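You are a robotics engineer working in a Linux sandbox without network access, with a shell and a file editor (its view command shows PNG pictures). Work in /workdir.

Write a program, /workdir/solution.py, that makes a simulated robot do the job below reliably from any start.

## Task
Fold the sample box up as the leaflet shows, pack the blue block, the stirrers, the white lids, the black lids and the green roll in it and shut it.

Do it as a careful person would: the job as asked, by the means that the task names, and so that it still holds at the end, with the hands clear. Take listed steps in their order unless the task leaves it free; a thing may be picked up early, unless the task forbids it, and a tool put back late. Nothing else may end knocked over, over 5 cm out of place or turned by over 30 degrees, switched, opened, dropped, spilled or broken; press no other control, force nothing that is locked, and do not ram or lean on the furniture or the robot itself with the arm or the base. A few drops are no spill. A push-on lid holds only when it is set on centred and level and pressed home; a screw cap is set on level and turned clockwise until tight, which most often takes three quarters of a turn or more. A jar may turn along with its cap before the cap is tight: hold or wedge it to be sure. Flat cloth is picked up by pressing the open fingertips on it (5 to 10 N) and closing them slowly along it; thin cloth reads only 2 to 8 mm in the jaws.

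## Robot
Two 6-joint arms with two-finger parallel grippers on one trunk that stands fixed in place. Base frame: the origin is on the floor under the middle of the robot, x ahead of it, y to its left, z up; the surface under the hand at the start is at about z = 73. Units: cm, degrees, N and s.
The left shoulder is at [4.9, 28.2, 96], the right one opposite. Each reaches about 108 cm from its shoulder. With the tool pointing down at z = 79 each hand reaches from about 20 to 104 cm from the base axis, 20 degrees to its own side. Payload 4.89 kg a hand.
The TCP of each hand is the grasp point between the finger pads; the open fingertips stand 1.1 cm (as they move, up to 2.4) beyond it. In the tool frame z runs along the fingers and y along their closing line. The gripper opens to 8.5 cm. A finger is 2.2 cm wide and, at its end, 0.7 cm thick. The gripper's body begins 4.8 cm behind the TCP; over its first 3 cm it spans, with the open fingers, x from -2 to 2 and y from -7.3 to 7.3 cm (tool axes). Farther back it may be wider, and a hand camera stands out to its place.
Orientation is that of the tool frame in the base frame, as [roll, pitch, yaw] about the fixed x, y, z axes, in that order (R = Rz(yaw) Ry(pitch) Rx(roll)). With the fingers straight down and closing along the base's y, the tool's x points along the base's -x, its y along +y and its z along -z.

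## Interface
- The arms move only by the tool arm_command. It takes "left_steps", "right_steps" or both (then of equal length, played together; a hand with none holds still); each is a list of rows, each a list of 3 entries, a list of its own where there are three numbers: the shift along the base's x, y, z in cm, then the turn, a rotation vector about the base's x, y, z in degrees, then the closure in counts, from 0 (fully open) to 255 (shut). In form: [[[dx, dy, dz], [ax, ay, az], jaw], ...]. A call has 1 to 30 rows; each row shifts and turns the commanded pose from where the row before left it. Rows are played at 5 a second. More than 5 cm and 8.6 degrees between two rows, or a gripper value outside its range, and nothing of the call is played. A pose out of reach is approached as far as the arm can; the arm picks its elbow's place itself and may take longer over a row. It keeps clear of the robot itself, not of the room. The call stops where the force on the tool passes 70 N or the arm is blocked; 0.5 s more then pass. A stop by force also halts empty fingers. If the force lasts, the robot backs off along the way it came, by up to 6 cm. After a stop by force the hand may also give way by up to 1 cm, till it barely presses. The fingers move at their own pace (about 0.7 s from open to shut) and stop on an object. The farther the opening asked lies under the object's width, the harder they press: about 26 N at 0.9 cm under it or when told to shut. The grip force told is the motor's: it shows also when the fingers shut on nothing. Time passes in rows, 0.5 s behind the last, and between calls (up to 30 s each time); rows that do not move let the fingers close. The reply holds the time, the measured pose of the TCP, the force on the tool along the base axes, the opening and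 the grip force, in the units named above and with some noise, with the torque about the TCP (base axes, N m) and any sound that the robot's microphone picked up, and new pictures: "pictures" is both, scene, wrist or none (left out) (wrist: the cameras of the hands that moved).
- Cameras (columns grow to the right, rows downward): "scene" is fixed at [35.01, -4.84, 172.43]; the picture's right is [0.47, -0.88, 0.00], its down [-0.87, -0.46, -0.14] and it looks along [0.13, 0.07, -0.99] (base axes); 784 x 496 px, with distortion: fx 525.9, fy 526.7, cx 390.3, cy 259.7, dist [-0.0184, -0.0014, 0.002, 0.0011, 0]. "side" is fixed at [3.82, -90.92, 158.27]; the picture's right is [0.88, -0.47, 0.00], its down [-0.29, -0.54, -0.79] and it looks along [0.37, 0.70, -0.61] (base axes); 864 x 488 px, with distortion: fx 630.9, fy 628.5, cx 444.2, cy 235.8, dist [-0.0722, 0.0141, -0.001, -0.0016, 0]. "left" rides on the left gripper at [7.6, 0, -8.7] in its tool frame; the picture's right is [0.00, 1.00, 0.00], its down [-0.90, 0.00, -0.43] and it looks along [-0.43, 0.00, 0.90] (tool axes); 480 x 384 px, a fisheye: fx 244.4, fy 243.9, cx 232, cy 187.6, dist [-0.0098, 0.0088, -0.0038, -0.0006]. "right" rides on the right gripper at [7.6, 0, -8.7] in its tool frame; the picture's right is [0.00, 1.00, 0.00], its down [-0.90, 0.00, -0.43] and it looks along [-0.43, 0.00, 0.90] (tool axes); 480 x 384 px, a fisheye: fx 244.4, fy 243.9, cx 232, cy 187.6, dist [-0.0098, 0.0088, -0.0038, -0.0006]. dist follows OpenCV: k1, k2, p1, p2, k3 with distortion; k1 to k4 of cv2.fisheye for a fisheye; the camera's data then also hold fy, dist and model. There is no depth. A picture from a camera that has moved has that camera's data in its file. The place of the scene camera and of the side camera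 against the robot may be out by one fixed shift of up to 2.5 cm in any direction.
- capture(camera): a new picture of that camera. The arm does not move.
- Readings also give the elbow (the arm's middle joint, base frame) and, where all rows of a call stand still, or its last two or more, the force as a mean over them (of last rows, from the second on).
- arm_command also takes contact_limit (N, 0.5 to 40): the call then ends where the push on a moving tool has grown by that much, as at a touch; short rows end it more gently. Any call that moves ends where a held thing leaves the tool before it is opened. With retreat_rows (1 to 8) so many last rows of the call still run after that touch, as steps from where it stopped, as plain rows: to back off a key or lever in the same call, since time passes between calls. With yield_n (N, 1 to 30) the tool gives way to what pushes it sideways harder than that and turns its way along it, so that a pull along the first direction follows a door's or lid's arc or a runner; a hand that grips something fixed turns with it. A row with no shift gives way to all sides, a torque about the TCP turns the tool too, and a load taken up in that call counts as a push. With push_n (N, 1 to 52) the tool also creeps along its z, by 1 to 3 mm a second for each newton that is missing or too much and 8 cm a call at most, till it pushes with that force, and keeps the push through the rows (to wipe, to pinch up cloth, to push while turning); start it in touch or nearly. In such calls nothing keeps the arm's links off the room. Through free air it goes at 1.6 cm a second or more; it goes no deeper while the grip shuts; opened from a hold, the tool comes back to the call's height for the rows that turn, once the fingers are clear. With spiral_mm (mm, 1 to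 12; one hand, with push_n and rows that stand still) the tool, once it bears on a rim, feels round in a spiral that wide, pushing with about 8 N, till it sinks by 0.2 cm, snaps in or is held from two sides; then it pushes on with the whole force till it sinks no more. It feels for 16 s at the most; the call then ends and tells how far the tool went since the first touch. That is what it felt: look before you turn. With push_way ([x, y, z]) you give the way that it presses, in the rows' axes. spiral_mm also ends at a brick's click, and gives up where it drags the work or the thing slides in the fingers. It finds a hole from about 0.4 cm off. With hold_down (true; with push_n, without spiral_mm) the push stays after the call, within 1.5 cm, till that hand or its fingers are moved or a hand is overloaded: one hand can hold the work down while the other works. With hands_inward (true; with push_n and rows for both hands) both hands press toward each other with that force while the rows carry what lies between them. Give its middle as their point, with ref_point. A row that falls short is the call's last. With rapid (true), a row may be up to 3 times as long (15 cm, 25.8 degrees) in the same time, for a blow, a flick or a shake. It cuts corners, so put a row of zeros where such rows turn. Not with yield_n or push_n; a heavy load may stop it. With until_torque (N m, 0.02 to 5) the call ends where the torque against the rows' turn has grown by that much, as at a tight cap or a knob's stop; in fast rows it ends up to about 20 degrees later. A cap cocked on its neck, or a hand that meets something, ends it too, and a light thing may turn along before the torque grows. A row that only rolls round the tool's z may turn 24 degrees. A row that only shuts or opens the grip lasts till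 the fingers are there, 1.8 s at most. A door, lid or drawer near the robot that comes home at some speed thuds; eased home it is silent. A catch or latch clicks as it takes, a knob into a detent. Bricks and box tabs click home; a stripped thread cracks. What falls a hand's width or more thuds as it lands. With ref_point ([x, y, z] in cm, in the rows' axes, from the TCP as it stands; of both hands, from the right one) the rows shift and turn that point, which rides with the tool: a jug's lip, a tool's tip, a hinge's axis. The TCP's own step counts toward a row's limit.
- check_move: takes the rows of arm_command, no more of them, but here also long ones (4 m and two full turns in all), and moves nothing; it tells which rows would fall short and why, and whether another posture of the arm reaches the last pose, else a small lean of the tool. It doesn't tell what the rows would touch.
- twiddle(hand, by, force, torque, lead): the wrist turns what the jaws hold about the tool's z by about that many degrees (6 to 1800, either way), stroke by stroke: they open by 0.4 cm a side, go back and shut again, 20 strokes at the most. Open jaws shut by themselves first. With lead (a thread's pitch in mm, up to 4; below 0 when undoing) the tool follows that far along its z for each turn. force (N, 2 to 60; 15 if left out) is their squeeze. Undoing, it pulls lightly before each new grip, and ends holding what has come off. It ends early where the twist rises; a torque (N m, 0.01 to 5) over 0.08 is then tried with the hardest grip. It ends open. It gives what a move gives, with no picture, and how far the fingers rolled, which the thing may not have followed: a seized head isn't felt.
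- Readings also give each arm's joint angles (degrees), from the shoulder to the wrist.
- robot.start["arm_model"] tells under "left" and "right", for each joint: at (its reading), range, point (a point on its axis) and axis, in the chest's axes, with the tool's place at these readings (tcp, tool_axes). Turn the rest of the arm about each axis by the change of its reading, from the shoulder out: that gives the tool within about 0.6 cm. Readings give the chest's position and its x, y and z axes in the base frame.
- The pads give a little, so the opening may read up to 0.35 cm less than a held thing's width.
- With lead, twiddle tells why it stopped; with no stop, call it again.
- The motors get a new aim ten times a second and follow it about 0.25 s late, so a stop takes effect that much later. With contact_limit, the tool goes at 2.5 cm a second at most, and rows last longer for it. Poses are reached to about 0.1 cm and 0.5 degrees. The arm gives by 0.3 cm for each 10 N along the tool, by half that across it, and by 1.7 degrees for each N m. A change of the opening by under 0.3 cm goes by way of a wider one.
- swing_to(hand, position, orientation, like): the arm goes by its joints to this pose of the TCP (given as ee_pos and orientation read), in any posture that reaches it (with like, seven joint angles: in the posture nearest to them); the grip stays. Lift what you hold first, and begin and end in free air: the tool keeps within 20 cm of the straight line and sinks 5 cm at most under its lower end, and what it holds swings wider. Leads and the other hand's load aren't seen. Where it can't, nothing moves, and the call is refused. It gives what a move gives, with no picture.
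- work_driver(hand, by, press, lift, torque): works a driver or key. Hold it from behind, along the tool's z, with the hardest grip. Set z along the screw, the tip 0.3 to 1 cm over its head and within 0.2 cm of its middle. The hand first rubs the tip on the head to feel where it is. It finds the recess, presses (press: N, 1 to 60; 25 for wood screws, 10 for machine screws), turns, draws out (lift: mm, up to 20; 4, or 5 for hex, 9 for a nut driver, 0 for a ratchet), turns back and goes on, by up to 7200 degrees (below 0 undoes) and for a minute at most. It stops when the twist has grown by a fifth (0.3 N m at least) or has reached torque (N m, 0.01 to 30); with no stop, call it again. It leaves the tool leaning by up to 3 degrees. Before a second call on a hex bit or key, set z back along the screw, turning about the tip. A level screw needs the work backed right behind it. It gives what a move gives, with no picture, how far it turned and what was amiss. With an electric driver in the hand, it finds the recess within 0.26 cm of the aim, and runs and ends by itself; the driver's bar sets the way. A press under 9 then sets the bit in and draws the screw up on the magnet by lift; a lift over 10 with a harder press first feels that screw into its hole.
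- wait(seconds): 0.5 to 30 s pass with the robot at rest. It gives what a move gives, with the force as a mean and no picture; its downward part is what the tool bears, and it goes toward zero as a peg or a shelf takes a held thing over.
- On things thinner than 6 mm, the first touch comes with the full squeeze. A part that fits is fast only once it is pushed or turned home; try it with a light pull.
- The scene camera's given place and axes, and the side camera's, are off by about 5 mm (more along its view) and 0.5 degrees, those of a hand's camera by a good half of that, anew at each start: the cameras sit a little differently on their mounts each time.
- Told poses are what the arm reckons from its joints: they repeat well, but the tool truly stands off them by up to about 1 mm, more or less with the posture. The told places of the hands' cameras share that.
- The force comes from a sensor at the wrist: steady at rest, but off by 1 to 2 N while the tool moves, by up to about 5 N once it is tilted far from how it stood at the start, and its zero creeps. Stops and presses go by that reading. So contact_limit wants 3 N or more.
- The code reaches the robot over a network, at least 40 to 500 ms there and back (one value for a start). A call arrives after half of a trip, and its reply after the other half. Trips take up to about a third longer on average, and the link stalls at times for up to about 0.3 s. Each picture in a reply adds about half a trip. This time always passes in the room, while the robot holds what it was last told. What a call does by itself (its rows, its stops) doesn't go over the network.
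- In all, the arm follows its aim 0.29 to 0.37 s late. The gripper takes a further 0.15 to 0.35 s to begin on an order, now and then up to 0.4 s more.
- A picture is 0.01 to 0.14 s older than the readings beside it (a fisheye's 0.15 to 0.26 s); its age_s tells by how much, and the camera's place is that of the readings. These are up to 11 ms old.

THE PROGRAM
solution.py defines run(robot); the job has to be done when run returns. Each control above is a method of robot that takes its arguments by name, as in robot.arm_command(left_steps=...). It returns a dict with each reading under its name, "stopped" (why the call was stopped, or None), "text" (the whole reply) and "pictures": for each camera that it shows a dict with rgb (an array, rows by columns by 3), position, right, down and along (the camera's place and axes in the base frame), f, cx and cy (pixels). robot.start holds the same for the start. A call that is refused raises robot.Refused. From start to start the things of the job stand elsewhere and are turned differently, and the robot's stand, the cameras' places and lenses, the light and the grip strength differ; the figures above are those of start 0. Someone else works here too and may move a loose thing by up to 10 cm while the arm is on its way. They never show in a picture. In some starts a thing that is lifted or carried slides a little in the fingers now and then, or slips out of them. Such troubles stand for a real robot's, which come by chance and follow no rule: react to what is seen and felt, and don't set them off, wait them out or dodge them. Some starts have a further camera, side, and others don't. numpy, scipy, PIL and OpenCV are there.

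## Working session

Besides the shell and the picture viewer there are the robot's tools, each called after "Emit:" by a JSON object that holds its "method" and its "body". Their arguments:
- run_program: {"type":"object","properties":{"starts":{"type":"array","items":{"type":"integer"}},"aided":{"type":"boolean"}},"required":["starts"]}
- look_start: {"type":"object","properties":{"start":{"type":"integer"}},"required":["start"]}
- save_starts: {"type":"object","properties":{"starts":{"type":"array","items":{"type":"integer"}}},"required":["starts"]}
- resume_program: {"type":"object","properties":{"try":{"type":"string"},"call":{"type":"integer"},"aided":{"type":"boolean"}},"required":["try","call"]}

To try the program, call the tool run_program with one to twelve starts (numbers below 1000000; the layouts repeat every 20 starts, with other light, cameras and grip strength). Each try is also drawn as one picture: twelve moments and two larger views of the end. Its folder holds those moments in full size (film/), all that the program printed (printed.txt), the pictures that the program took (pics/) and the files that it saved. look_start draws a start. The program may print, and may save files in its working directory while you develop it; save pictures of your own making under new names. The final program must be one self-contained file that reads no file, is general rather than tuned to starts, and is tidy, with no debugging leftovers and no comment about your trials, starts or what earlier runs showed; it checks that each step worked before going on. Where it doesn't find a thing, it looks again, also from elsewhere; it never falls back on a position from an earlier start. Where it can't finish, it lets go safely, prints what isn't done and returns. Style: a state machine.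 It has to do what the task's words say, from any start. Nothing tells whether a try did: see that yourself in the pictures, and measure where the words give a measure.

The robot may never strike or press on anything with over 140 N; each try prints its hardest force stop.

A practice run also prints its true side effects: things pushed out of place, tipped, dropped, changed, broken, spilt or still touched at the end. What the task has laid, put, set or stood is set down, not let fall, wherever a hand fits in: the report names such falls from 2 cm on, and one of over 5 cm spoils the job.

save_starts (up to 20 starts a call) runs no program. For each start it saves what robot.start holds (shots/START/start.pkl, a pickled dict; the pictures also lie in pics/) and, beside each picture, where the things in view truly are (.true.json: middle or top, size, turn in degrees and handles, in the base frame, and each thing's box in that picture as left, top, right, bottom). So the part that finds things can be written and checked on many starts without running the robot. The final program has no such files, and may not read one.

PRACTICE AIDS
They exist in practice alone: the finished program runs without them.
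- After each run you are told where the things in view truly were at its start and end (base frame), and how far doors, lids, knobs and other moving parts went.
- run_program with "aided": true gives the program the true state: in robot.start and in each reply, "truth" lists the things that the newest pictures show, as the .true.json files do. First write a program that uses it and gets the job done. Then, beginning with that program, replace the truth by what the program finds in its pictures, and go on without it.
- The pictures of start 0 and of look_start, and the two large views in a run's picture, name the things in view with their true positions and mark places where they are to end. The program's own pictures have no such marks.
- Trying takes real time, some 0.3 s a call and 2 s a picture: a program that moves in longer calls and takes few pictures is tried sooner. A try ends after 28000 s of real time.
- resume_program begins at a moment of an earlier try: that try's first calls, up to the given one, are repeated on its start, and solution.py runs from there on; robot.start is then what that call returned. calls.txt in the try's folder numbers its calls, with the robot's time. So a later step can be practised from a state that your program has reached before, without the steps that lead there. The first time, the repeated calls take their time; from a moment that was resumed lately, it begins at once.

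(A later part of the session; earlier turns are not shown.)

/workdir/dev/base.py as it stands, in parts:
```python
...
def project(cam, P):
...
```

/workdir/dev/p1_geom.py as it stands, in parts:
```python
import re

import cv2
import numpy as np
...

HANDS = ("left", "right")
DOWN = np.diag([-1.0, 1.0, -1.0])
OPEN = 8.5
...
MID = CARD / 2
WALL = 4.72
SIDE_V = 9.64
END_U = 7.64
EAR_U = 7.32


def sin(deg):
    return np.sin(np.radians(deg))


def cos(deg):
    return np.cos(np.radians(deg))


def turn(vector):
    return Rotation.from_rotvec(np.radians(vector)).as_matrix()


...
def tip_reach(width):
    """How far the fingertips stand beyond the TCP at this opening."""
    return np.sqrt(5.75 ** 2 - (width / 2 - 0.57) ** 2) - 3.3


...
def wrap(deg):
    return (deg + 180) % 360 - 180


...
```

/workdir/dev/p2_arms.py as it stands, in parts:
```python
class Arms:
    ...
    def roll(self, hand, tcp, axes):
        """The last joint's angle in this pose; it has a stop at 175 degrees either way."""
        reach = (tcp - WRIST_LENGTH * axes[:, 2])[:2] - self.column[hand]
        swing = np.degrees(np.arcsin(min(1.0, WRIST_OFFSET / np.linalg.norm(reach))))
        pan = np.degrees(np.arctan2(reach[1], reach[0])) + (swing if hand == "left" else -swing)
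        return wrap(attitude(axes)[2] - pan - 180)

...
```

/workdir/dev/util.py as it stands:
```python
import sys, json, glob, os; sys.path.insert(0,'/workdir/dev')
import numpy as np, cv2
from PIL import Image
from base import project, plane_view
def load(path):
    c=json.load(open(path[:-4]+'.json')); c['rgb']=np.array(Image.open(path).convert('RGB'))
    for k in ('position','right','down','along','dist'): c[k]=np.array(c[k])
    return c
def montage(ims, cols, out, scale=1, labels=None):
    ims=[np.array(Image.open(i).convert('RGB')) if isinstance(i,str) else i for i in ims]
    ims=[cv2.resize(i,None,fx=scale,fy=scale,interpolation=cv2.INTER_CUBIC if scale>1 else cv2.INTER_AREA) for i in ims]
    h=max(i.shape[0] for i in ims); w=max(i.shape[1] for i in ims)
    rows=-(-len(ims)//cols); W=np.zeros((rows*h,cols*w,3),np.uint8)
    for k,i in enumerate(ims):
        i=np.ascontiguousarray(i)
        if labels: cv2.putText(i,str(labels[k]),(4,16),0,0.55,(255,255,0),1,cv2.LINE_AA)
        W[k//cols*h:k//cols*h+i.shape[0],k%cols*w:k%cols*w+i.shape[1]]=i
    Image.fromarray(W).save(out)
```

View /workdir/pics/m.png

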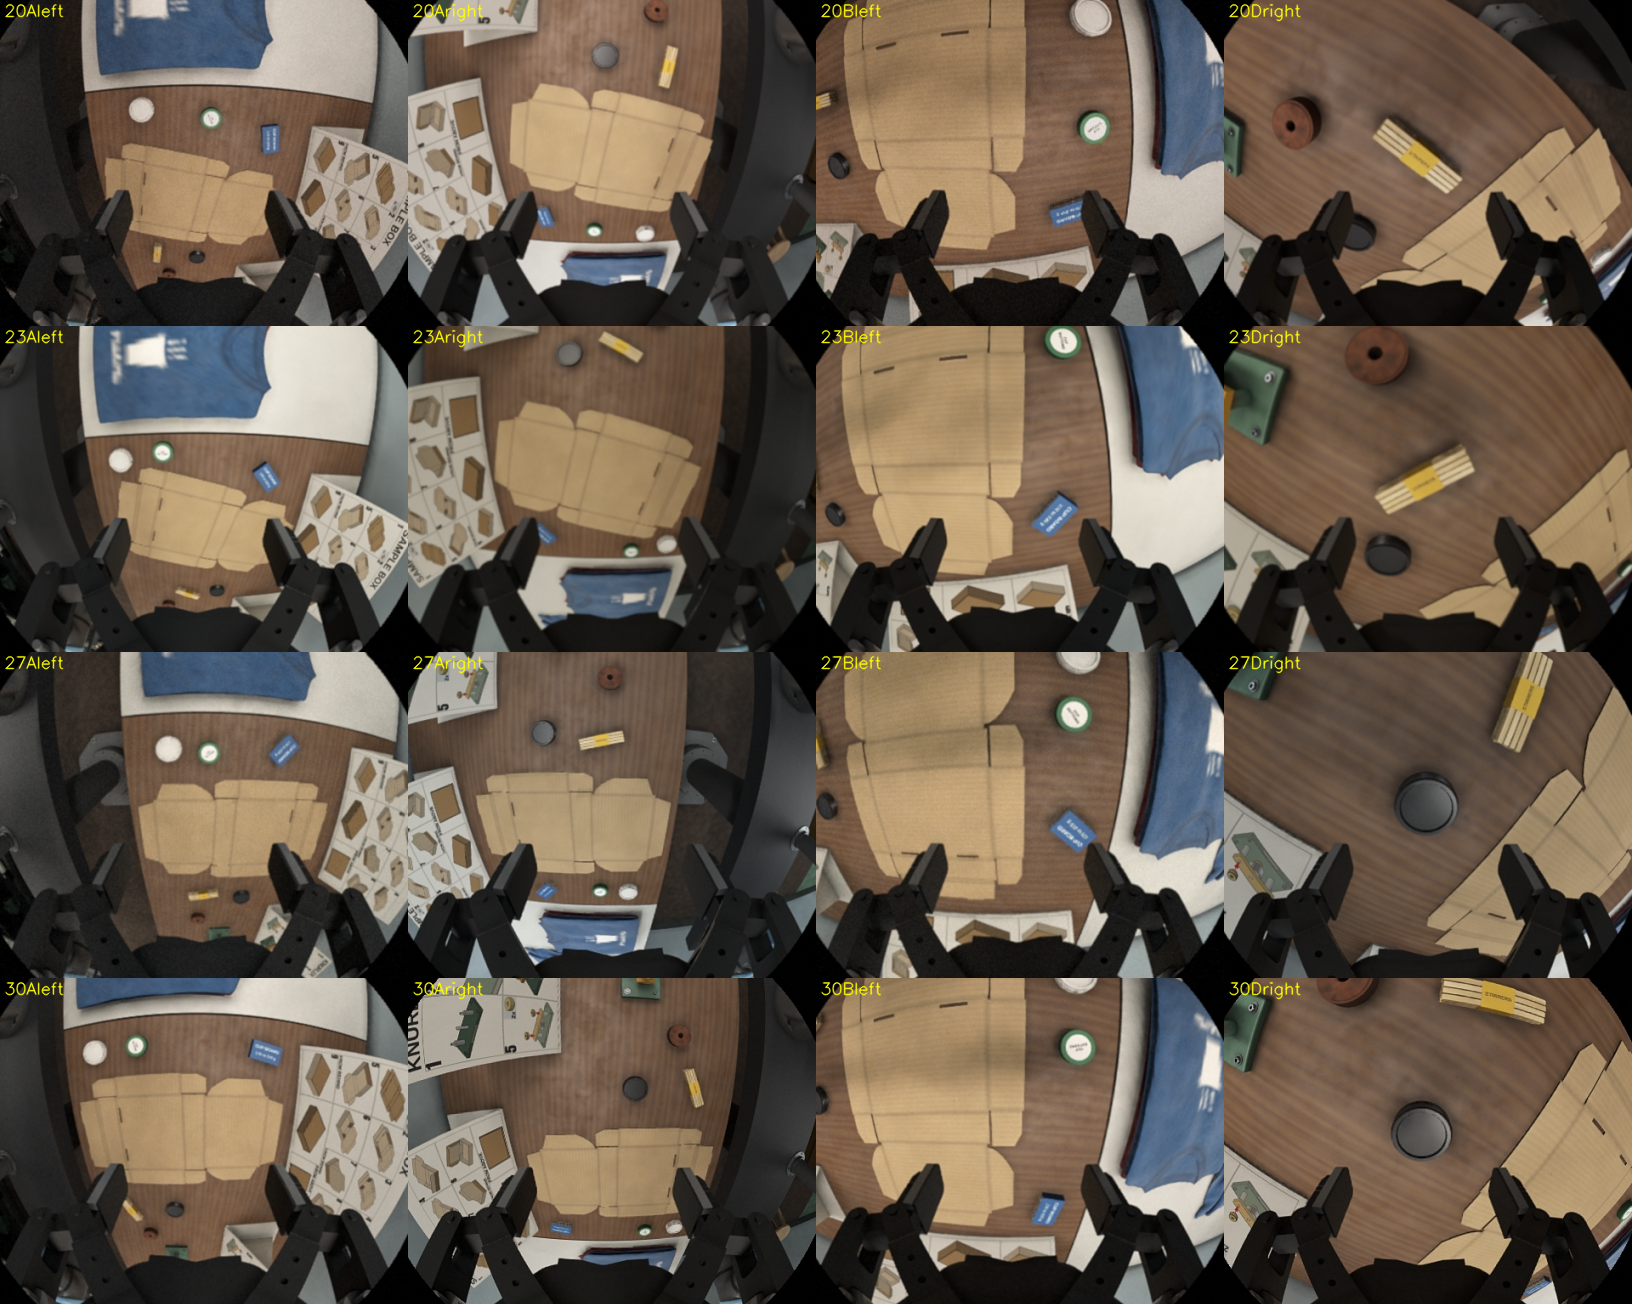

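```bash
cd /workdir && cat > dev/col.py <<'EOF'
import sys,pickle; sys.path.insert(0,'dev')
from util import *
np.set_printoptions(suppress=True, precision=2, linewidth=200)
def feat(rgb):
    l=np.log(np.asarray(rgb,float)+4); return np.stack([l[...,0]-l[...,2], l[...,1]-(l[...,0]+l[...,2])/2, l.mean(-1)],-1)
def samp(c,P):
    uv=project(c,P); ok=(uv[:,0]>5)&(uv[:,0]<475)&(uv[:,1]>3)&(uv[:,1]<215)
    if ok.sum()<3: return None
    uv=uv[ok].round().astype(int); return np.median(feat(c['rgb'][uv[:,1],uv[:,0]]),0)
for s in range(20,32):
    out,t0=pickle.load(open(f'runs/023_start{s}/survey.pkl','rb'))
    T={t['name']:t for t in t0}
    for _,_,tr in out: T.update({t['name']:t for t in tr})
    b=T['sample box']; a=np.radians(b['yaw']+90); R=np.array([[np.cos(a),-np.sin(a),0],[np.sin(a),np.cos(a),0],[0,0,1]]); o=np.array([*b['centre'][:2],73])
    card=np.array([[u,v,.3] for u in range(-10,25,2) for v in range(-8,9,2)])@R.T+o
    tab=np.array([[u,v,0] for u in range(-12,25) for v in (-17,-16,16,17)])@R.T+o
    for h in ('left','right'):
        line=f'{s}{h[0]}'
        for tag,p,_ in out:
            c=p[h]; t=samp(c,tab); k=samp(c,card)
            if t is None: continue
            line+=f' {tag} t{t} c{k-t if k is not None else None}' if tag=='A' else f' {tag}{t}'
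            if tag=='A':
                ex=''
                for n,r in (('blue block',1.7),('stirrers',0.9),('white lids',1.8),('black lids',1.8),('green roll',1.95),('rusty wheel',1.6)):
                    if n in T and (T[n]['centre'][1]>0)==(h=='left'):
                        P=np.array([[r*np.cos(q),r*np.sin(q),0.85] for q in np.linspace(0,6.2,20)])+T[n]['centre']
                        k=samp(c,P)
                        if k is not None: ex+=f' {n[:3]}{k-t}'
        print(line,ex)
EOF
python3 dev/col.py
```

```text
20l A t[ 0.5  -0.02  4.55] c[0.01 0.08 0.39] B[ 0.54 -0.02  4.45] D[ 0.48 -0.03  4.39]  blu[-0.94  0.01  0.18] whi[-0.4   0.02  0.77] gre[-0.45  0.27  0.17]
20r A t[ 0.46 -0.02  4.69] c[-0.01  0.08  0.44] B[ 0.5  -0.02  4.53] D[ 0.47 -0.02  4.54]  sti[0.49 0.31 0.39] bla[-0.39  0.01  0.07] rus[ 0.22 -0.07 -0.25]
21l A t[0.38 0.   4.49] c[0.04 0.07 0.44] B[0.43 0.   4.58] D[0.36 0.   4.53]  blu[-0.75  0.    0.41] whi[-0.35  0.02  0.9 ] gre[-0.37  0.13 -0.01]
21r A t[ 0.41 -0.01  4.59] c[0.03 0.07 0.41] B[ 0.44 -0.01  4.46]  sti[0.5  0.23 0.26] bla[-0.37  0.01  0.1 ] rus[ 0.19 -0.06 -0.25]
22l A t[0.43 0.01 4.88] c[0.01 0.07 0.36] B[0.51 0.01 4.66] D[0.46 0.02 4.7 ]  blu[-0.77  0.    0.17] whi[-0.39  0.    0.66] gre[-0.28  0.09  0.07]
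22r A t[0.45 0.   4.86] c[-0.01  0.07  0.36] B[0.49 0.   4.6 ] D[0.43 0.01 4.69]  sti[0.53 0.32 0.24] bla[-0.35  0.   -0.16] rus[ 0.26 -0.06 -0.35]
23l A t[0.45 0.   4.67] c[0.02 0.07 0.4 ] B[ 0.47 -0.    4.54] D[ 0.44 -0.    4.28]  blu[-0.86  0.    0.14] whi[-0.37  0.01  0.72] gre[-0.43  0.26  0.05]
23r A t[0.51 0.01 4.49] c[-0.02  0.08  0.44] B[0.54 0.01 4.44] D[0.63 0.02 4.42]  sti[0.51 0.3  0.41] bla[-0.43  0.01  0.18]
24l A t[ 0.35 -0.01  4.38] c[0.04 0.07 0.45] B[ 0.4  -0.01  4.34] D[ 0.36 -0.01  4.21]  blu[-0.96  0.01  0.22] whi[-0.35  0.02  0.81] gre[-0.45  0.28  0.07]
24r A t[ 0.52 -0.02  4.55] c[0.01 0.07 0.44] B[ 0.56 -0.02  4.47] D[ 0.58 -0.02  4.47]  sti[0.54 0.29 0.33] bla[-0.37  0.   -0.16] rus[ 0.24 -0.07 -0.37]
25l A t[0.42 0.03 4.62] c[0.05 0.07 0.42] B[0.52 0.03 4.35] D[0.5  0.03 4.26]  blu[-0.71 -0.    0.19] whi[-0.33  0.01  0.72] gre[-0.37  0.11  0.16]
25r A t[0.43 0.01 4.65] c[0.   0.07 0.43] B[0.49 0.01 4.38] D[0.46 0.01 4.54]  sti[0.5  0.27 0.43] bla[-0.4   0.02 -0.48] rus[ 0.24 -0.07 -0.26]
26l A t[ 0.34 -0.01  5.07] c[-0.04  0.09  0.36] B[ 0.4  -0.01  4.87] D[ 0.36 -0.01  4.81]  blu[-0.87  0.01  0.12] whi[-0.34  0.01  0.49] gre[-0.39  0.2   0.15]
26r A t[ 0.38 -0.01  4.8 ] c[-0.    0.08  0.36] B[ 0.45 -0.01  4.69] D[0.35 0.06 5.13]  sti[0.41 0.3  0.35] bla[-0.35  0.01  0.25] rus[ 0.24 -0.06 -0.28]
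27l A t[ 0.45 -0.01  4.55] c[0.03 0.07 0.47] B[ 0.46 -0.    4.49] D[ 0.4  -0.    4.52]  blu[-0.95  0.    0.2 ] whi[-0.36  0.02  0.84] gre[-0.41  0.21  0.25]
27r A t[ 0.37 -0.01  4.55] c[0.03 0.07 0.46] B[ 0.4  -0.    4.37] D[ 0.41 -0.01  4.39]  sti[0.41 0.21 0.47] bla[-0.38  0.01  0.01] rus[ 0.18 -0.06 -0.36]
28l A t[0.43 0.01 4.69] c[0.03 0.07 0.44] B[0.51 0.01 4.53] D[0.45 0.02 4.39]  blu[-0.91  0.    0.26] whi[-0.35  0.02  0.73] gre[-0.44  0.28  0.11]
28r A t[0.46 0.01 4.76] c[0.01 0.07 0.42] B[0.47 0.01 4.65] D[0.51 0.01 4.67]  sti[0.42 0.32 0.47] bla[-0.41  0.01 -0.76] rus[ 0.22 -0.08 -0.27]
29l A t[ 0.35 -0.01  4.61] c[0.04 0.07 0.42] B[ 0.4  -0.01  4.53] D[ 0.36 -0.01  4.42]  blu[-0.67  0.    0.07] whi[-0.33  0.02  0.77] gre[-0.31  0.05  0.02]
29r A t[ 0.35 -0.02  4.45] c[0.02 0.07 0.44] B[ 0.38 -0.02  4.35] D[ 0.38 -0.02  4.28]  sti[0.56 0.31 0.4 ] bla[-0.37  0.02  0.3 ] rus[ 0.25 -0.06 -0.24]
30l A t[ 0.46 -0.01  4.57] c[0.02 0.07 0.44] B[ 0.5  -0.01  4.55] D[ 0.39 -0.02  4.7 ]  blu[-0.78  0.01  0.23] whi[-0.36  0.02  0.79] gre[-0.39  0.14 -0.1 ]
30r A t[ 0.46 -0.01  4.5 ] c[-0.    0.07  0.46] B[ 0.49 -0.01  4.56] D[ 0.47 -0.01  4.53]  sti[0.6  0.33 0.39] bla[-0.41  0.01 -0.4 ] rus[ 0.22 -0.07 -0.3 ]
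31l A t[0.39 0.   4.66] c[0.03 0.07 0.41] B[0.42 0.   4.58] D[ 0.41 -0.    4.48]  blu[-0.78  0.01  0.13] whi[-0.38  0.01  0.84] gre[-0.37  0.21 -0.14]
31r A t[ 0.42 -0.01  4.58] c[-0.    0.07  0.43] B[ 0.45 -0.02  4.53] D[ 0.47 -0.02  4.46]  sti[0.58 0.33 0.4 ] bla[-0.39  0.01  0.05] rus[ 0.22 -0.07 -0.26]
```

```bash
cd /workdir && git init -q 2>/dev/null; mv dev/p3_fold.py dev/old_fold.py; cat > dev/p3_model.py <<'EOF'


def side_name(side):
    return "left" if side > 0 else "right"


def cut_pattern():
    """The blank's panels as name: (parent, a point of the crease, the way out from it, outline)."""
    def both(half):
        return half + [(u, -v) for u, v in reversed(half)]

    panels = {
        "floor": (None, (0, 0), (1, 0), both([(-END_U, SIDE_V), (END_U, SIDE_V)])),
        "front wall": ("floor", (-END_U, 0), (-1, 0), both([(-12.36, SIDE_V), (-END_U, SIDE_V)])),
        "wall top": ("front wall", (-12.36, 0), (-1, 0), both([(-13.05, SIDE_V), (-12.36, SIDE_V)])),
        "inner wall": ("wall top", (-13.05, 0), (-1, 0), both([(-17.55, 9.25), (-13.05, 9.25)])),
        "back wall": ("floor", (END_U, 0), (1, 0), both([(END_U, SIDE_V), (LID_U, SIDE_V)])),
        "lid": ("back wall", (LID_U, 0), (1, 0), both([(LID_U, LID_V), (FLAP_U, LID_V)])),
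        "flap": ("lid", (FLAP_U, 0), (1, 0), both([(FLAP_U, 8.8), (29.4, 8.5), (FLAP_U + FLAP, 7.5)])),
    }
    for side in (1, -1):
        name, top = side_name(side), SIDE_V + WALL
        halves = {
            "side": ("floor", (0, SIDE_V), (0, 1), [(-EAR_U, SIDE_V), (EAR_U, SIDE_V), (EAR_U, top), (-EAR_U, top)]),
            "front ear": (name + " side", (-EAR_U, 0), (-1, 0),
                          [(-EAR_U, 9.9), (-EAR_U, 14.2), (-12.4, 14.0), (-13.3, 13.2), (-13.3, 9.9)]),
            "back ear": (name + " side", (EAR_U, 0), (1, 0),
                         [(EAR_U, 9.9), (EAR_U, 14.2), (12.0, 14.0), (12.9, 13.2), (12.9, 9.9)]),
            "wing": ("lid", (0, LID_V), (0, 1),
                     [(13.1, LID_V), (26.0, LID_V), (25.6, 11.8), (24.3, LID_V + WING), (17.3, LID_V + WING), (14.5, 11.4)]),
        }
        for part, (parent, crease, out, outline) in halves.items():
            mirror = np.array([1, side])
            panels[f"{name} {part}"] = (parent, crease * mirror, out * mirror, outline * mirror)
    return panels


PANELS = cut_pattern()


class Panel:
    """One panel as it is folded: points along its rim, each with the way out, and points spread over it."""

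    def __init__(self, outline, axes, shift):
        corners = np.array([[u, v, MID] for u, v in outline])
        rim, out = [], []
        for a, b in zip(corners, np.roll(corners, -1, 0)):
            count = max(1, round(np.linalg.norm(b - a) / 0.6))
            rim += [a + (b - a) * (k + 0.5) / count for k in range(count)]
            normal = np.cross(b - a, [0, 0, 1]) / np.linalg.norm(b - a)
            out += [normal * np.sign(normal @ (a - corners.mean(0)))] * count
        rim, self.normal = np.array(rim), axes[:, 2]
        self.corners, self.rim, self.out = corners @ axes.T + shift, rim @ axes.T + shift, np.array(out) @ axes.T
        middle = self.corners.mean(0)
        self.spread = np.vstack([middle + 0.8 * (self.rim[::4] - middle), middle + 0.4 * (self.rim[::9] - middle)])


def folded(angles):
    """The panels in the box's frame, with the creases bent by these angles."""
    places, panels = {None: (np.eye(3), np.zeros(3))}, {}
    for name, (parent, crease, out, outline) in PANELS.items():
        bend, pivot = turn(angles.get(name, 0.0) * np.cross([*out, 0], [0, 0, 1])), np.array([*crease, MID])
        axes, shift = places[parent]
        places[name] = (axes @ bend, shift + axes @ (pivot - bend @ pivot))
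        panels[name] = Panel(outline, *places[name])
    return panels
EOF
python3 - <<'EOF'
s=open('/workdir/dev/p1_geom.py').read()
s=s.replace("EAR_U = 7.32\n","EAR_U = 7.32\nLID_U = END_U + WALL\nLID_V = 9.2\nFLAP_U = 26.67\nFLAP = 3.95\nWING = 3.9\n")
s=s.replace("import re\n\n","import itertools\nimport re\n\n").replace("HANDS = (","TABLE_Z = 73.0\nHANDS = (")
open('/workdir/dev/p1_geom.py','w').write(s)
EOF
cat > dev/p4_view.py <<'EOF'


def ramp(value, low, high):
    return np.clip((value - low) / (high - low), 0, 1)


def tones(rgb):
    """Warmth, greenness and lightness; the first two don't change with shade."""
    red, green, blue = np.moveaxis(np.log(rgb + 4), -1, 0)
    return np.stack([red - blue, green - (red + blue) / 2, (red + green + blue) / 3], -1)


def gripper_blocks(width):
    """Blocks that wrap the gripper, in its tool frame."""
    tip, half = tip_reach(width), width / 2
    spans = [((-1.3, 1.3), (half - 0.2, half + 1.1), (tip - 4, tip + 0.2)),
             ((-1.6, 1.6), (half - 0.2, half + 3.3), (tip - 6, tip - 2.6)),
             ((-2.2, 2.2), (min(half, 1.0) - 1, 7.4), (-7.5, tip - 5.2))]
    return [np.array(list(itertools.product(*span))) * [1, sign, 1] for span in spans for sign in (1, -1)]


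class View:
    """A picture with its camera. The mount is the camera's own small shift and turn from its told place."""

    def __init__(self, name, picture, mount, grippers=()):
        self.name, self.picture, self.mount = name, picture, mount
        self.axes = np.array([picture["right"], picture["down"], picture["along"]], float).T
        self.position = np.array(picture["position"], float)
        self.rgb = cv2.GaussianBlur(picture["rgb"].astype(np.float32), (0, 0), 0.6)
        self.tones = tones(cv2.GaussianBlur(self.rgb, (0, 0), 0.7))
        self.clear = np.ones(self.rgb.shape[:2], np.float32)
        if picture.get("model") == "fisheye":
            rows, columns = np.indices(self.clear.shape)
            self.clear[np.hypot(columns - picture["cx"], rows - picture["cy"]) > picture["f"]] = 0
        for tcp, axes, width in grippers:
            for block in gripper_blocks(width):
                self.hide(tcp + block @ axes.T)

    def hide(self, corners):
        edges = np.concatenate([np.linspace(a, b, 4) for a, b in itertools.combinations(corners, 2)])
        edges = edges[(edges - self.position) @ self.axes[:, 2] > 0.5]
        if len(edges) > 2:
            cv2.fillConvexPoly(self.clear, cv2.convexHull(self.project(edges).round().astype(np.int32)), 0)

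    def project(self, points, mount=None):
        mount, p = self.mount if mount is None else mount, self.picture
        x, y, z = np.moveaxis(((points - self.position) @ self.axes - mount[:3]) @ turn(mount[3:]), -1, 0)
        d = p.get("dist", np.zeros(5))
        if p.get("model") == "fisheye":
            r = np.hypot(x, y) + 1e-9
            angle = np.minimum(np.arctan2(r, z), 1.5)
            scale = angle * np.polyval([d[3], d[2], d[1], d[0], 1], angle ** 2) / r
            x, y = x * scale, y * scale
        else:
            x, y = (np.clip(c / np.maximum(z, 1e-3), -1.2, 1.2) for c in (x, y))
            r2 = x * x + y * y
            scale = np.polyval([d[4], d[1], d[0], 1], r2)
            x, y = (x * scale + 2 * d[2] * x * y + d[3] * (r2 + 2 * x * x),
                    y * scale + d[2] * (r2 + 2 * y * y) + 2 * d[3] * x * y)
        return np.stack([p["f"] * x + p["cx"], p.get("fy", p["f"]) * y + p["cy"]], -1)

    @staticmethod
    def read(image, pixels):
        """The image at these pixels, and 0 outside it."""
        flat = pixels.reshape(-1, 2).astype(np.float32)
        padded = np.vstack([flat, np.zeros((1024 - len(flat) % 1024, 2), np.float32)]).reshape(-1, 1024, 2)
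        values = cv2.remap(image, padded, None, cv2.INTER_LINEAR)
        return values.reshape(-1, *image.shape[2:])[:len(flat)].reshape(pixels.shape[:-1] + image.shape[2:])

    def table_tone(self):
        """The table's warmth and greenness: it is the less green of the two warm things that fill the work area."""
        grid = np.array(list(itertools.product(range(24, 72), range(-24, 25), [TABLE_Z])))
        pixels = self.project(grid)
        seen = self.read(self.tones, pixels)[self.read(self.clear, pixels) > 0.99]
        seen = seen[(seen[:, 0] > np.percentile(seen[:, 0], 80) - 0.2) & (seen[:, 2] > 3.2)]
        low, high = np.percentile(seen[:, 1], [8, 92])
        return np.median(seen[seen[:, 1] <= max((low + high) / 2, low + 0.03)], 0)[:2]

    def classify(self, table_tone):
        """Maps, from 0 to 1, of how much each pixel looks like table, card and the items' colours."""
        warm, green = self.tones[..., 0] - table_tone[0], self.tones[..., 1] - table_tone[1]
        wood = ramp(abs(warm - 0.05), 0.3, 0.2) * ramp(abs(green), 0.05, 0.025)
        lit = (wood > 0.8) & (self.clear > 0) & (self.tones[..., 2] > 3.2)
        light = self.tones[..., 2] - (np.median(self.tones[..., 2][lit]) if lit.sum() > 500 else 4.4)
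        grey = ramp(warm, -0.16, -0.26) * ramp(warm, -0.7, -0.55) * ramp(green, 0.1, 0.06)
        maps = {
            "table": wood * ramp(light, -1.1, -0.8) * ramp(light, 0.65, 0.45),
            "card": ramp(green, 0.025, 0.055) * ramp(green, 0.24, 0.17) * ramp(warm, -0.27, -0.17) * ramp(light, -1.7, -1.3),
            "blue": ramp(warm, -0.48, -0.62) * ramp(green, 0.14, 0.08) * ramp(light, -1.3, -1.0),
            "white": grey * ramp(light, 0.25, 0.5),
            "black": np.maximum(grey * ramp(light, 0.6, 0.35), ramp(light, -0.8, -1.1)),
            "green": ramp(green, 0.07, 0.15) * ramp(warm, -0.1, -0.25),
            "yellow": ramp(green, 0.14, 0.22) * ramp(warm, 0.15, 0.35),
        }
        self.maps = {key: value.astype(np.float32) for key, value in maps.items()}
        return self

    def vote(self, colour, points):
        """1 where the points have that colour, -1 where they have another, 0 where they aren't seen."""
        return self.read((2 * self.maps[colour] - 1) * self.clear, self.project(points))

    def mask_of(self, outlines):
        mask = np.zeros_like(self.clear)
        for outline in outlines:
            cv2.fillPoly(mask, [(16 * self.project(outline)).round().astype(np.int32)], 1, shift=4)
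        return mask
EOF
cat > dev/p5_find.py <<'EOF'

MOUNT_SPREAD = np.array([0.25, 0.25, 0.4, 0.3, 0.3, 0.3])


def placed(points, poses):
    """Points of a thing on the table at each of the poses (x, y, yaw)."""
    poses = np.asarray(poses, float)[..., None, :]
    c, s = cos(poses[..., 2]), sin(poses[..., 2])
    u, v, z = np.asarray(points, float).T
    x, y = poses[..., 0] + c * u - s * v, poses[..., 1] + s * u + c * v
    return np.stack([x, y, np.broadcast_to(z + TABLE_Z, x.shape)], -1)


def pose_grid(middle, shift, step, spin, spin_step):
    shifts, spins = np.arange(-shift, shift + 1e-6, step), np.arange(-spin, spin + 1e-6, spin_step)
    return np.asarray(middle) + np.array(list(itertools.product(shifts, shifts, spins)))


def search_box(views, angles, around, shift, spin):
    """The pose at which card is seen on the box and none round it."""
    panels = folded(angles).values()
    on = np.vstack([panel.spread for panel in panels])[::2]
    ring = np.vstack([panel.rim + 1.5 * way for panel in panels
                      for way in (panel.out, panel.normal, -panel.normal)])[::5] * [1, 1, 0]
    rings = []
    for view in views:
        covered = cv2.dilate(view.mask_of(placed(panel.rim, around) for panel in panels), np.ones((5, 5)))
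        rings.append(ring[view.read(covered, view.project(placed(ring, around))) == 0])

    def score(poses):
        return sum(view.vote("card", placed(on, poses)).mean(-1) - view.vote("card", placed(off, poses)).mean(-1)
                   for view, off in zip(views, rings) if len(off))

    poses = pose_grid(around, shift, 3.0, spin, 10.0)
    for step, spin_step, keep in ((1.0, 3.0, 8), (0.35, 1.0, 1)):
        scores = np.concatenate([score(part) for part in np.array_split(poses, len(poses) // 1000 + 1)])
        poses = np.vstack([pose_grid(pose, 2 * step, step, 2 * spin_step, spin_step) for pose in poses[np.argsort(-scores)[:keep]]])
    return poses[np.argmax(score(poses))]


def outline_points(view, panels, pose):
    """The points of the box's rim that the view should show against the table, and their ways out in the picture."""
    mask, points, normals = view.mask_of(placed(panel.rim, pose) for panel in panels.values()), [], []
    mask = cv2.morphologyEx(mask, cv2.MORPH_CLOSE, np.ones((7, 7)))
    for panel in panels.values():
        rim = panel.rim + [0, 0, MID * panel.normal[2] ** 2]
        pixels = view.project(placed(rim, pose))
        along = view.project(placed(rim + 0.1 * np.cross(panel.normal, panel.out), pose)) - pixels
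        across = along[:, ::-1] * [1, -1] / (np.linalg.norm(along, axis=1, keepdims=True) + 1e-9)
        for normal in (across, -across):
            inner, near, far = (view.read(mask, pixels + k * normal) for k in (-4, 2, 6))
            free = (inner > 0.5) & (near < 0.5) & (far < 0.5) & (np.linalg.norm(along, axis=1) > 0.15)
            free &= np.min([view.read(view.clear, pixels + k * normal) for k in (-6, 0, 6)], 0) > 0.99
            points.append(rim[free])
            normals.append(normal[free])
    return np.vstack(points), np.vstack(normals)


def find_edges(view, pixels, normals, reach, inside):
    """How far along each normal a thing of these colours ends, and whether such an end was seen."""
    steps = np.arange(-reach - 5, reach + 5.1, 0.5)
    lines = pixels[:, None] + steps[:, None] * normals[:, None]
    lines = lines[:, :, None] + np.array([-1.5, 0, 1.5])[:, None] * (normals[:, ::-1] * [1, -1])[:, None, None]
    rgb, thing = view.read(view.rgb, lines).mean(2), view.read(inside, lines).mean(2)
    index = np.arange(10, len(steps) - 10)

    def mean(profile, offsets):
        return np.mean([profile[:, index + k] for k in offsets], 0)

    ends = ramp(mean(thing, range(-9, -2)) - mean(thing, range(3, 10)), 0.2, 0.7)
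    step = np.linalg.norm(mean(rgb, (-1, -2, -3)) - mean(rgb, (1, 2, 3)), axis=-1) * ends
    best, rows = np.clip(step.argmax(1), 1, len(index) - 2), np.arange(len(pixels))
    before, peak, after = (step[rows, best + k] for k in (-1, 0, 1))
    fine = np.clip((after - before) / (4 * peak - 2 * before - 2 * after + 1e-6), -0.5, 0.5)
    return steps[index[best]] + 0.5 * fine, (peak > 5) & (peak >= np.maximum(before, after))


def settle_fit(misses, start, spread):
    """Least squares that pays little heed to large misses (pixels); the values keep near 0 by their spread."""
    values = np.array(start, float)
    for tolerance in (4.0, 2.0, 1.0, 1.0):
        miss = misses(values)
        slopes = np.array([(misses(values + 1e-3 * unit) - miss) / 1e-3 for unit in np.eye(len(values))]).T
        weights = 1 / (1 + (miss / tolerance) ** 2) ** 2
        normal = slopes.T @ (weights[:, None] * slopes) + np.diag(1 / spread ** 2)
        values -= np.linalg.solve(normal, slopes.T @ (weights * miss) + values / spread ** 2)
    return values, abs(misses(values)), np.sqrt(np.diag(np.linalg.inv(normal)))


def fit_box(views, angles, pose, calibrate=False):
    """Fits the box's outline to the views. Returns its pose, the share of the outline found and how sure the pose is."""
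    panels, pose = folded(angles), np.array(pose, float)
    mounts = {view.name: view.mount for view in views} if calibrate else {}
    for reach in (10, 5, 3):
        marks, wanted = [], 0
        for view in views:
            points, normals = outline_points(view, panels, pose)
            pixels = view.project(placed(points, pose))
            offsets, seen = find_edges(view, pixels, normals, reach, view.maps["card"])
            marks.append((view, points[seen], normals[seen], (pixels + offsets[:, None] * normals)[seen]))
            wanted += len(points)

        def misses(values):
            trial = dict(zip(mounts, values[3:].reshape(-1, 6)))
            return np.concatenate([((view.project(placed(points, pose + values[:3]), trial.get(view.name)) - edges) * normals).sum(1)
                                   for view, points, normals, edges in marks])

        spread = np.concatenate([[2.0, 2.0, 5.0]] + [MOUNT_SPREAD] * len(mounts))
        values, miss, doubt = settle_fit(misses, np.concatenate([np.zeros(3), *mounts.values()]), spread)
        pose += values[:3]
        for mount, value in zip(mounts.values(), values[3:].reshape(-1, 6)):
            mount[:] = value
    return pose, np.sum(miss < 2.0) / max(wanted, 1), doubt[:3]
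EOF
cat > dev/lib.py <<'EOF'
import glob, pickle, sys, os, time, json
src=''.join(open(f).read() for f in sorted(glob.glob('/workdir/dev/p[0-9]_*.py')))
exec(compile(src,'lib','exec'))
np.set_printoptions(suppress=True, precision=2, linewidth=200)
from util import montage
from PIL import Image
def own_gripper(p,width=OPEN):
    R=np.array([p['right'],p['down'],p['along']]).T
    C=np.array([[0,1,0],[-0.9026,0,-0.4305],[-0.4305,0,0.9026]]).T
    axes=R@C.T
    return (np.array(p['position'])-axes@[7.6,0,-8.7],axes,width)
def survey(s):
    out,t0=pickle.load(open(glob.glob(f'/workdir/runs/*_start{s}/survey.pkl')[0],'rb'))
    T={t['name']:t for t in t0}
    for _,_,tr in out: T.update({t['name']:t for t in tr})
    mounts={h:np.zeros(6) for h in HANDS}; V={}; tone={}
    for tag,p,_ in out:
        for h in HANDS:
            v=View(h,p[h],mounts[h],[own_gripper(p[k]) for k in HANDS])
            if h not in tone: tone[h]=v.table_tone()
            V[tag+h[0]]=v.classify(tone[h])
    return V,T,mounts
EOF
cat > dev/t1.py <<'EOF'
from lib import *
acc=0;wt=0
U,W=np.meshgrid(np.arange(-20,33,0.04),np.arange(16,-16,-0.04)); G=np.stack([U,W,0*U+0.3],-1).reshape(-1,3)
for s in range(20,32):
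    V,T,m=survey(s); b=T['sample box']; tr=np.array([*b['centre'][:2],b['yaw']+90])
    t=time.time()
    p0=search_box([V['Al'],V['Ar']],{},(48,0,0),24,180); t1=time.time()
    p1,q1,d1=fit_box([V['Al'],V['Ar']],{},p0)
    p2,q2,d2=fit_box([V[k] for k in ('Al','Ar','Bl','Br')],{},p1,True); t2=time.time()
    e=lambda p:np.array([*(p-tr)[:2],wrap(p[2]-tr[2])])
    print(s,e(p0),e(p1),round(q1,2),e(p2),round(q2,2),d2,m['left'],m['right'],[ (fit_box([V[k]],{},p2)[0]-p2) for k in ('Dl','Dr')],round(t1-t,1),round(t2-t1,1))
    for k in ('Bl','Br','Al','Ar'):
        v=V[k]; px=v.project(placed(G,p2)); d=np.linalg.norm(placed(G,p2)-v.position,axis=1)
        w=v.read(v.clear,px)/d**6
        acc=acc+v.read(v.picture['rgb'].astype(np.float32),px)*w[:,None]; wt=wt+w
im=(acc/wt[:,None]).reshape(*U.shape,3).clip(0,255).astype(np.uint8)
pickle.dump(im,open('/workdir/dev/avg.pkl','wb'))
for p in folded({}).values():
    cv2.polylines(im,[np.round((p.corners[:,:2]-[-20,16])/[0.04,-0.04]).astype(np.int32)],True,(0,0,255),1)
Image.fromarray(im).save('/workdir/pics/m.png')
EOF
cd dev && python3 t1.py
```

```text
20 [0.25 0.   1.  ] [ 0.17 -0.01 -0.21] 0.95 [-0.13  0.02  0.06] 0.99 [0.04 0.03 0.13] [-0.07  0.16 -0.35  0.36 -0.07 -0.08] [-0.04 -0.02 -0.24 -0.04  0.44 -0.3 ] [array([ 0.09, -0.06,  0.09]), array([0.09, 0.  , 0.1 ])] 0.2 0.2
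21 [-0.4   0.55  0.  ] [-0.71  0.42 -0.18] 0.79 [-0.19 -0.01  0.2 ] 0.99 [0.04 0.03 0.14] [ 0.28  0.11  0.22 -0.16  0.22 -0.22] [ 0.37 -0.47 -0.26  0.21  0.24 -0.07] [array([ 0.08, -0.01,  0.07]), array([0.04, 0.05, 0.53])] 0.3 0.2
22 [-0.35  0.55  1.  ] [-0.35  0.39  0.26] 0.9 [-0.13  0.18  0.29] 0.98 [0.04 0.03 0.1 ] [ 0.19  0.04 -0.27 -0.27  0.3   0.15] [ 0.04 -0.05  0.08  0.13 -0.12 -0.08] [array([ 0.02, -0.07,  0.1 ]), array([ 0.17, -0.05,  0.01])] 0.3 0.2
23 [ 0.05 -0.25  0.  ] [-0.06 -0.38 -0.25] 0.9 [-0.    0.04 -0.23] 0.99 [0.04 0.03 0.12] [ 0.03  0.04 -0.3  -0.07  0.26 -0.3 ] [-0.15  0.16  0.39 -0.25  0.12  0.03] [array([ 0.  , -0.16,  0.08]), array([ 0.52, -0.16,  0.6 ])] 0.3 0.2
24 [ 0.15 -0.45  0.  ] [-0.06  0.03 -0.01] 0.61 [-0.15  0.03 -0.16] 0.99 [0.04 0.03 0.13] [-0.19  0.02  0.22  0.02  0.16  0.02] [-0.07  0.58  0.1  -0.44  0.32 -0.09] [array([0.18, 0.03, 0.03]), array([ 0.64, -0.07,  0.32])] 0.3 0.2
25 [ 0.3  0.6 -1. ] [ 0.15  0.46 -0.44] 0.95 [-0.01 -0.   -0.33] 0.99 [0.04 0.03 0.09] [ 0.16  0.27  0.43 -0.18 -0.14 -0.17] [0.33 0.   0.36 0.26 0.09 0.14] [array([ 0.01, -0.06,  0.01]), array([-0.05, -0.03,  0.05])] 0.2 0.2
26 [-0.55  0.   -2.  ] [-0.56  0.05  0.13] 0.99 [-0.16  0.07  0.36] 0.99 [0.04 0.03 0.1 ] [ 0.06  0.28 -0.31  0.11  0.18 -0.49] [-0.52  0.06 -0.17 -0.07  0.1  -0.15] [array([0.15, 0.05, 0.01]), array([ 0.19,  0.01, -0.05])] 0.3 0.2
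27 [ 0.4 -0.2  0. ] [ 0.32 -0.02  0.4 ] 0.76 [0.09 0.04 0.17] 0.98 [0.03 0.03 0.08] [ 0.01  0.04  0.16  0.04 -0.28  0.09] [-0.14  0.13  0.96 -0.32 -0.41 -0.15] [array([-0.06, -0.01, -0.08]), array([-0.03,  0.03,  0.13])] 0.3 0.2
28 [-0.2  0.   1. ] [-0.18  0.04  0.11] 0.99 [-0.15 -0.    0.09] 0.99 [0.04 0.03 0.14] [-0.13  0.08 -0.17  0.05  0.13 -0.05] [-0.23 -0.06  0.12 -0.    0.2  -0.11] [array([ 0.17, -0.03, -0.03]), array([ 1.17, -0.01,  0.17])] 0.3 0.2
29 [ 0.15 -0.3   0.  ] [ 0.32 -0.29  0.02] 0.79 [-0.14  0.03  0.34] 0.99 [0.04 0.03 0.11] [ 0.29 -0.12 -0.41 -0.07  0.32  0.23] [ 0.32  0.38 -0.12 -0.06  0.26  0.03] [array([0.02, 0.06, 0.05]), array([-0.01,  0.04, -0.06])] 0.3 0.2
30 [-0.3  0.3  0. ] [-0.29  0.7  -0.4 ] 0.83 [-0.34  0.15 -0.26] 0.99 [0.04 0.04 0.15] [ 0.26  0.42  0.14 -0.12 -0.28 -0.25] [ 0.09  0.11  0.06  0.16 -0.09  0.04] [array([ 0.2 ,  0.04, -0.07]), array([ 0.17, -0.1 ,  0.08])] 0.3 0.2
31 [-0.35  0.5  -2.  ] [-0.66  0.21 -0.37] 0.94 [-0.29  0.05 -0.53] 0.98 [0.04 0.03 0.13] [ 0.57  0.24  0.07 -0.1  -0.11  0.04] [ 0.02  0.11 -0.12 -0.07 -0.04  0.31] [array([-0.04,  0.14, -0.05]), array([ 0.13,  0.09, -0.12])] 0.3 0.2
```

View /workdir/pics/m.png

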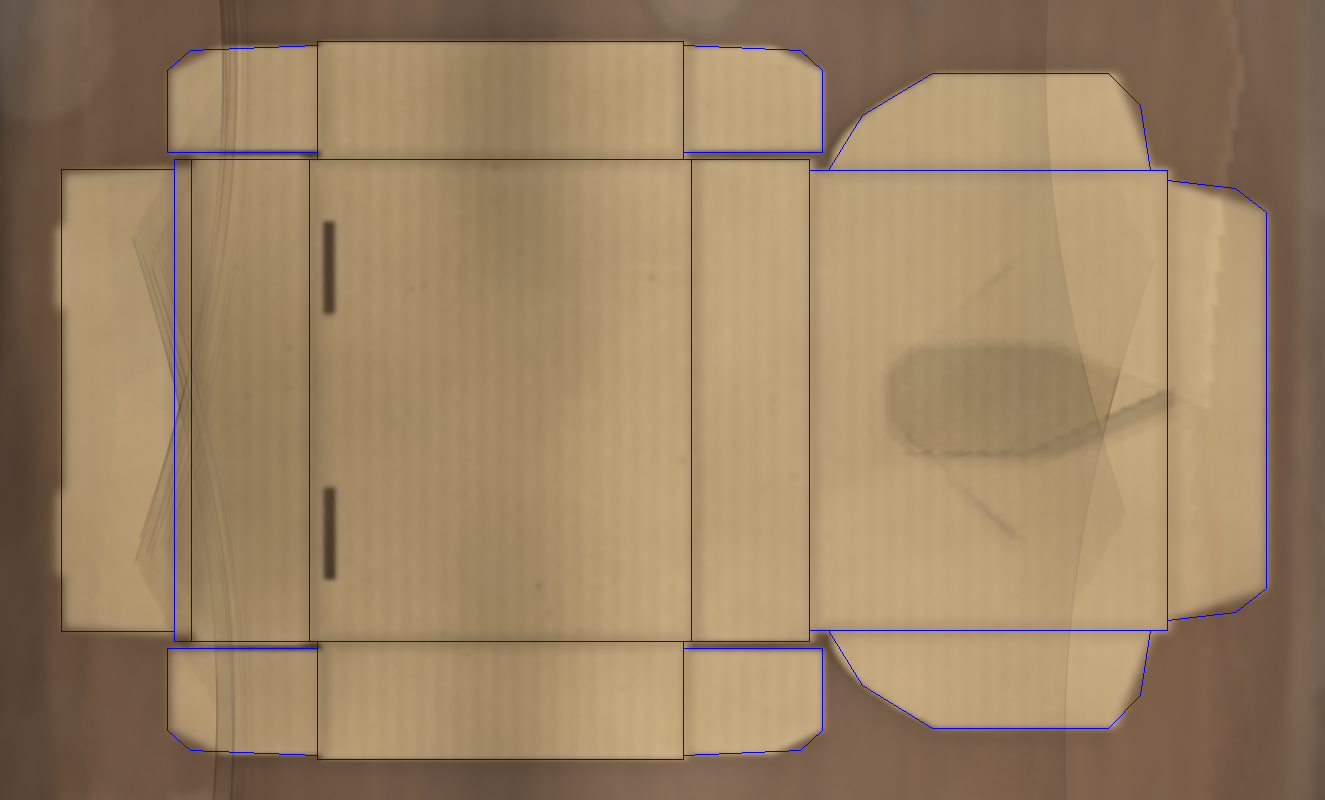

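```bash
cd /workdir/dev && python3 - <<'EOF'
import pickle, numpy as np, cv2
from scipy.signal import find_peaks
im=pickle.load(open('avg.pkl','rb')).astype(float)
g=im[...,1]; g=(g[1:]+g[1:][::-1])/2; g=np.vstack([g[:1],g])
U=lambda i:-20+0.04*i; Vv=lambda j:16-0.04*j
def row(v0,v1): return g[int((16-v1)/0.04):int((16-v0)/0.04)].mean(0)
def col(u0,u1): return g[:,int((u0+20)/0.04):int((u1+20)/0.04)].mean(1)
def rep(p,f,name):
    d=np.gradient(cv2.GaussianBlur(p[None],(0,0),1.5)[0])
    e=find_peaks(abs(d),height=1.6)[0]; m=find_peaks(-cv2.GaussianBlur(p[None],(0,0),2)[0],prominence=4)[0]
    print(name,'edges',[round(f(i),2) for i in e],'dips',[round(f(i),2) for i in m])
rep(row(0,2.5),U,'mid'); rep(row(4.5,6.3),U,'tab'); rep(row(7.6,8.6),U,'v8'); rep(row(10.8,12),U,'ears')
for a,b in ((-17,-14),(-10,-8.5),(-5,5),(8.2,10),(18.5,23)): rep(col(a,b)[:400],Vv,f'u{a}')
mask=(cv2.GaussianBlur(im[...,1]-0.75*im[...,0],(0,0),1)>0)
gg=cv2.GaussianBlur(g,(0,0),1.0)
m=(gg>125).astype(np.uint8)
m=cv2.morphologyEx(m,cv2.MORPH_CLOSE,np.ones((11,11)))
c=max(cv2.findContours(m,cv2.RETR_EXTERNAL,cv2.CHAIN_APPROX_NONE)[0],key=len)
p=cv2.approxPolyDP(c,2.2,True)[:,0]
print([(round(U(x),2),round(Vv(y),2)) for x,y in p if y<400])
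EOF
```

```text
mid edges [np.float64(-17.44), np.float64(-13.12), np.float64(7.52), np.float64(8.08), np.float64(12.28), np.float64(30.68)] dips [np.float64(-12.16), np.float64(-7.48), np.float64(0.8), np.float64(7.8), np.float64(12.52), np.float64(20.96), np.float64(26.76), np.float64(31.28)]
tab edges [np.float64(-17.76), np.float64(-7.08), np.float64(-6.6), np.float64(7.52), np.float64(8.08), np.float64(12.24), np.float64(12.72), np.float64(30.68)] dips [np.float64(-12.88), np.float64(-6.84), np.float64(0.04), np.float64(7.8), np.float64(12.48), np.float64(22.36), np.float64(26.8), np.float64(31.28)]
v8 edges [np.float64(-17.44), np.float64(-10.76), np.float64(7.52), np.float64(8.08)] dips [np.float64(-12.2), np.float64(-7.44), np.float64(0.0), np.float64(7.8), np.float64(12.56), np.float64(21.72), np.float64(30.96)]
ears edges [np.float64(-13.2), np.float64(-11.4), np.float64(-11.16), np.float64(-10.56), np.float64(7.76), np.float64(12.92), np.float64(14.28), np.float64(15.0), np.float64(21.88), np.float64(25.28)] dips [np.float64(-10.96), np.float64(-7.08), np.float64(0.12), np.float64(7.44), np.float64(13.76), np.float64(21.72), np.float64(30.4)]
u-17 edges [np.float64(9.2)] dips [np.float64(9.72)]
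u-10 edges [np.float64(14.16), np.float64(10.0), np.float64(9.8)] dips [np.float64(14.44), np.float64(9.88)]
u-5 edges [np.float64(14.36)] dips [np.float64(14.64), np.float64(9.64)]
u8.2 edges [np.float64(14.16), np.float64(10.0), np.float64(9.64)] dips [np.float64(14.48), np.float64(9.8)]
u18.5 edges [np.float64(13.12), np.float64(2.24)] dips [np.float64(13.48), np.float64(9.16)]
[(np.float64(-17.32), np.float64(8.8)), (np.float64(-17.36), np.float64(7.16)), (np.float64(-17.64), np.float64(6.68)), (np.float64(-17.68), np.float64(5.96)), (np.float64(-17.64), np.float64(3.92)), (np.float64(-17.36), np.float64(3.4)), (np.float64(30.6), np.float64(7.28)), (np.float64(30.28), np.float64(7.64)), (np.float64(27.04), np.float64(8.64)), (np.float64(26.64), np.float64(9.24)), (np.float64(26.2), np.float64(9.32)), (np.float64(26.0), np.float64(9.56)), (np.float64(24.76), np.float64(12.88)), (np.float64(24.56), np.float64(13.08)), (np.float64(17.44), np.float64(13.08)), (np.float64(15.84), np.float64(12.28)), (np.float64(14.64), np.float64(11.48)), (np.float64(13.56), np.float64(10.32)), (np.float64(13.2), np.float64(9.28)), (np.float64(12.64), np.float64(9.2)), (np.float64(12.44), np.float64(9.56)), (np.float64(12.44), np.float64(9.96)), (np.float64(12.88), np.float64(10.12)), (np.float64(12.92), np.float64(13.08)), (np.float64(10.96), np.float64(14.16)), (np.float64(7.6), np.float64(14.16)), (np.float64(7.28), np.float64(14.36)), (np.float64(1.16), np.float64(14.2)), (np.float64(-6.68), np.float64(14.32)), (np.float64(-7.16), np.float64(14.12)), (np.float64(-10.56), np.float64(14.08)), (np.float64(-11.52), np.float64(13.92)), (np.float64(-13.08), np.float64(13.04)), (np.float64(-13.08), np.float64(10.24)), (np.float64(-12.88), np.float64(10.08)), (np.float64(-11.96), np.float64(10.04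)), (np.float64(-11.96), np.float64(9.64)), (np.float64(-12.28), np.float64(9.08)), (np.float64(-13.12), np.float64(9.08)), (np.float64(-13.68), np.float64(9.24)), (np.float64(-17.04), np.float64(9.0))]
```

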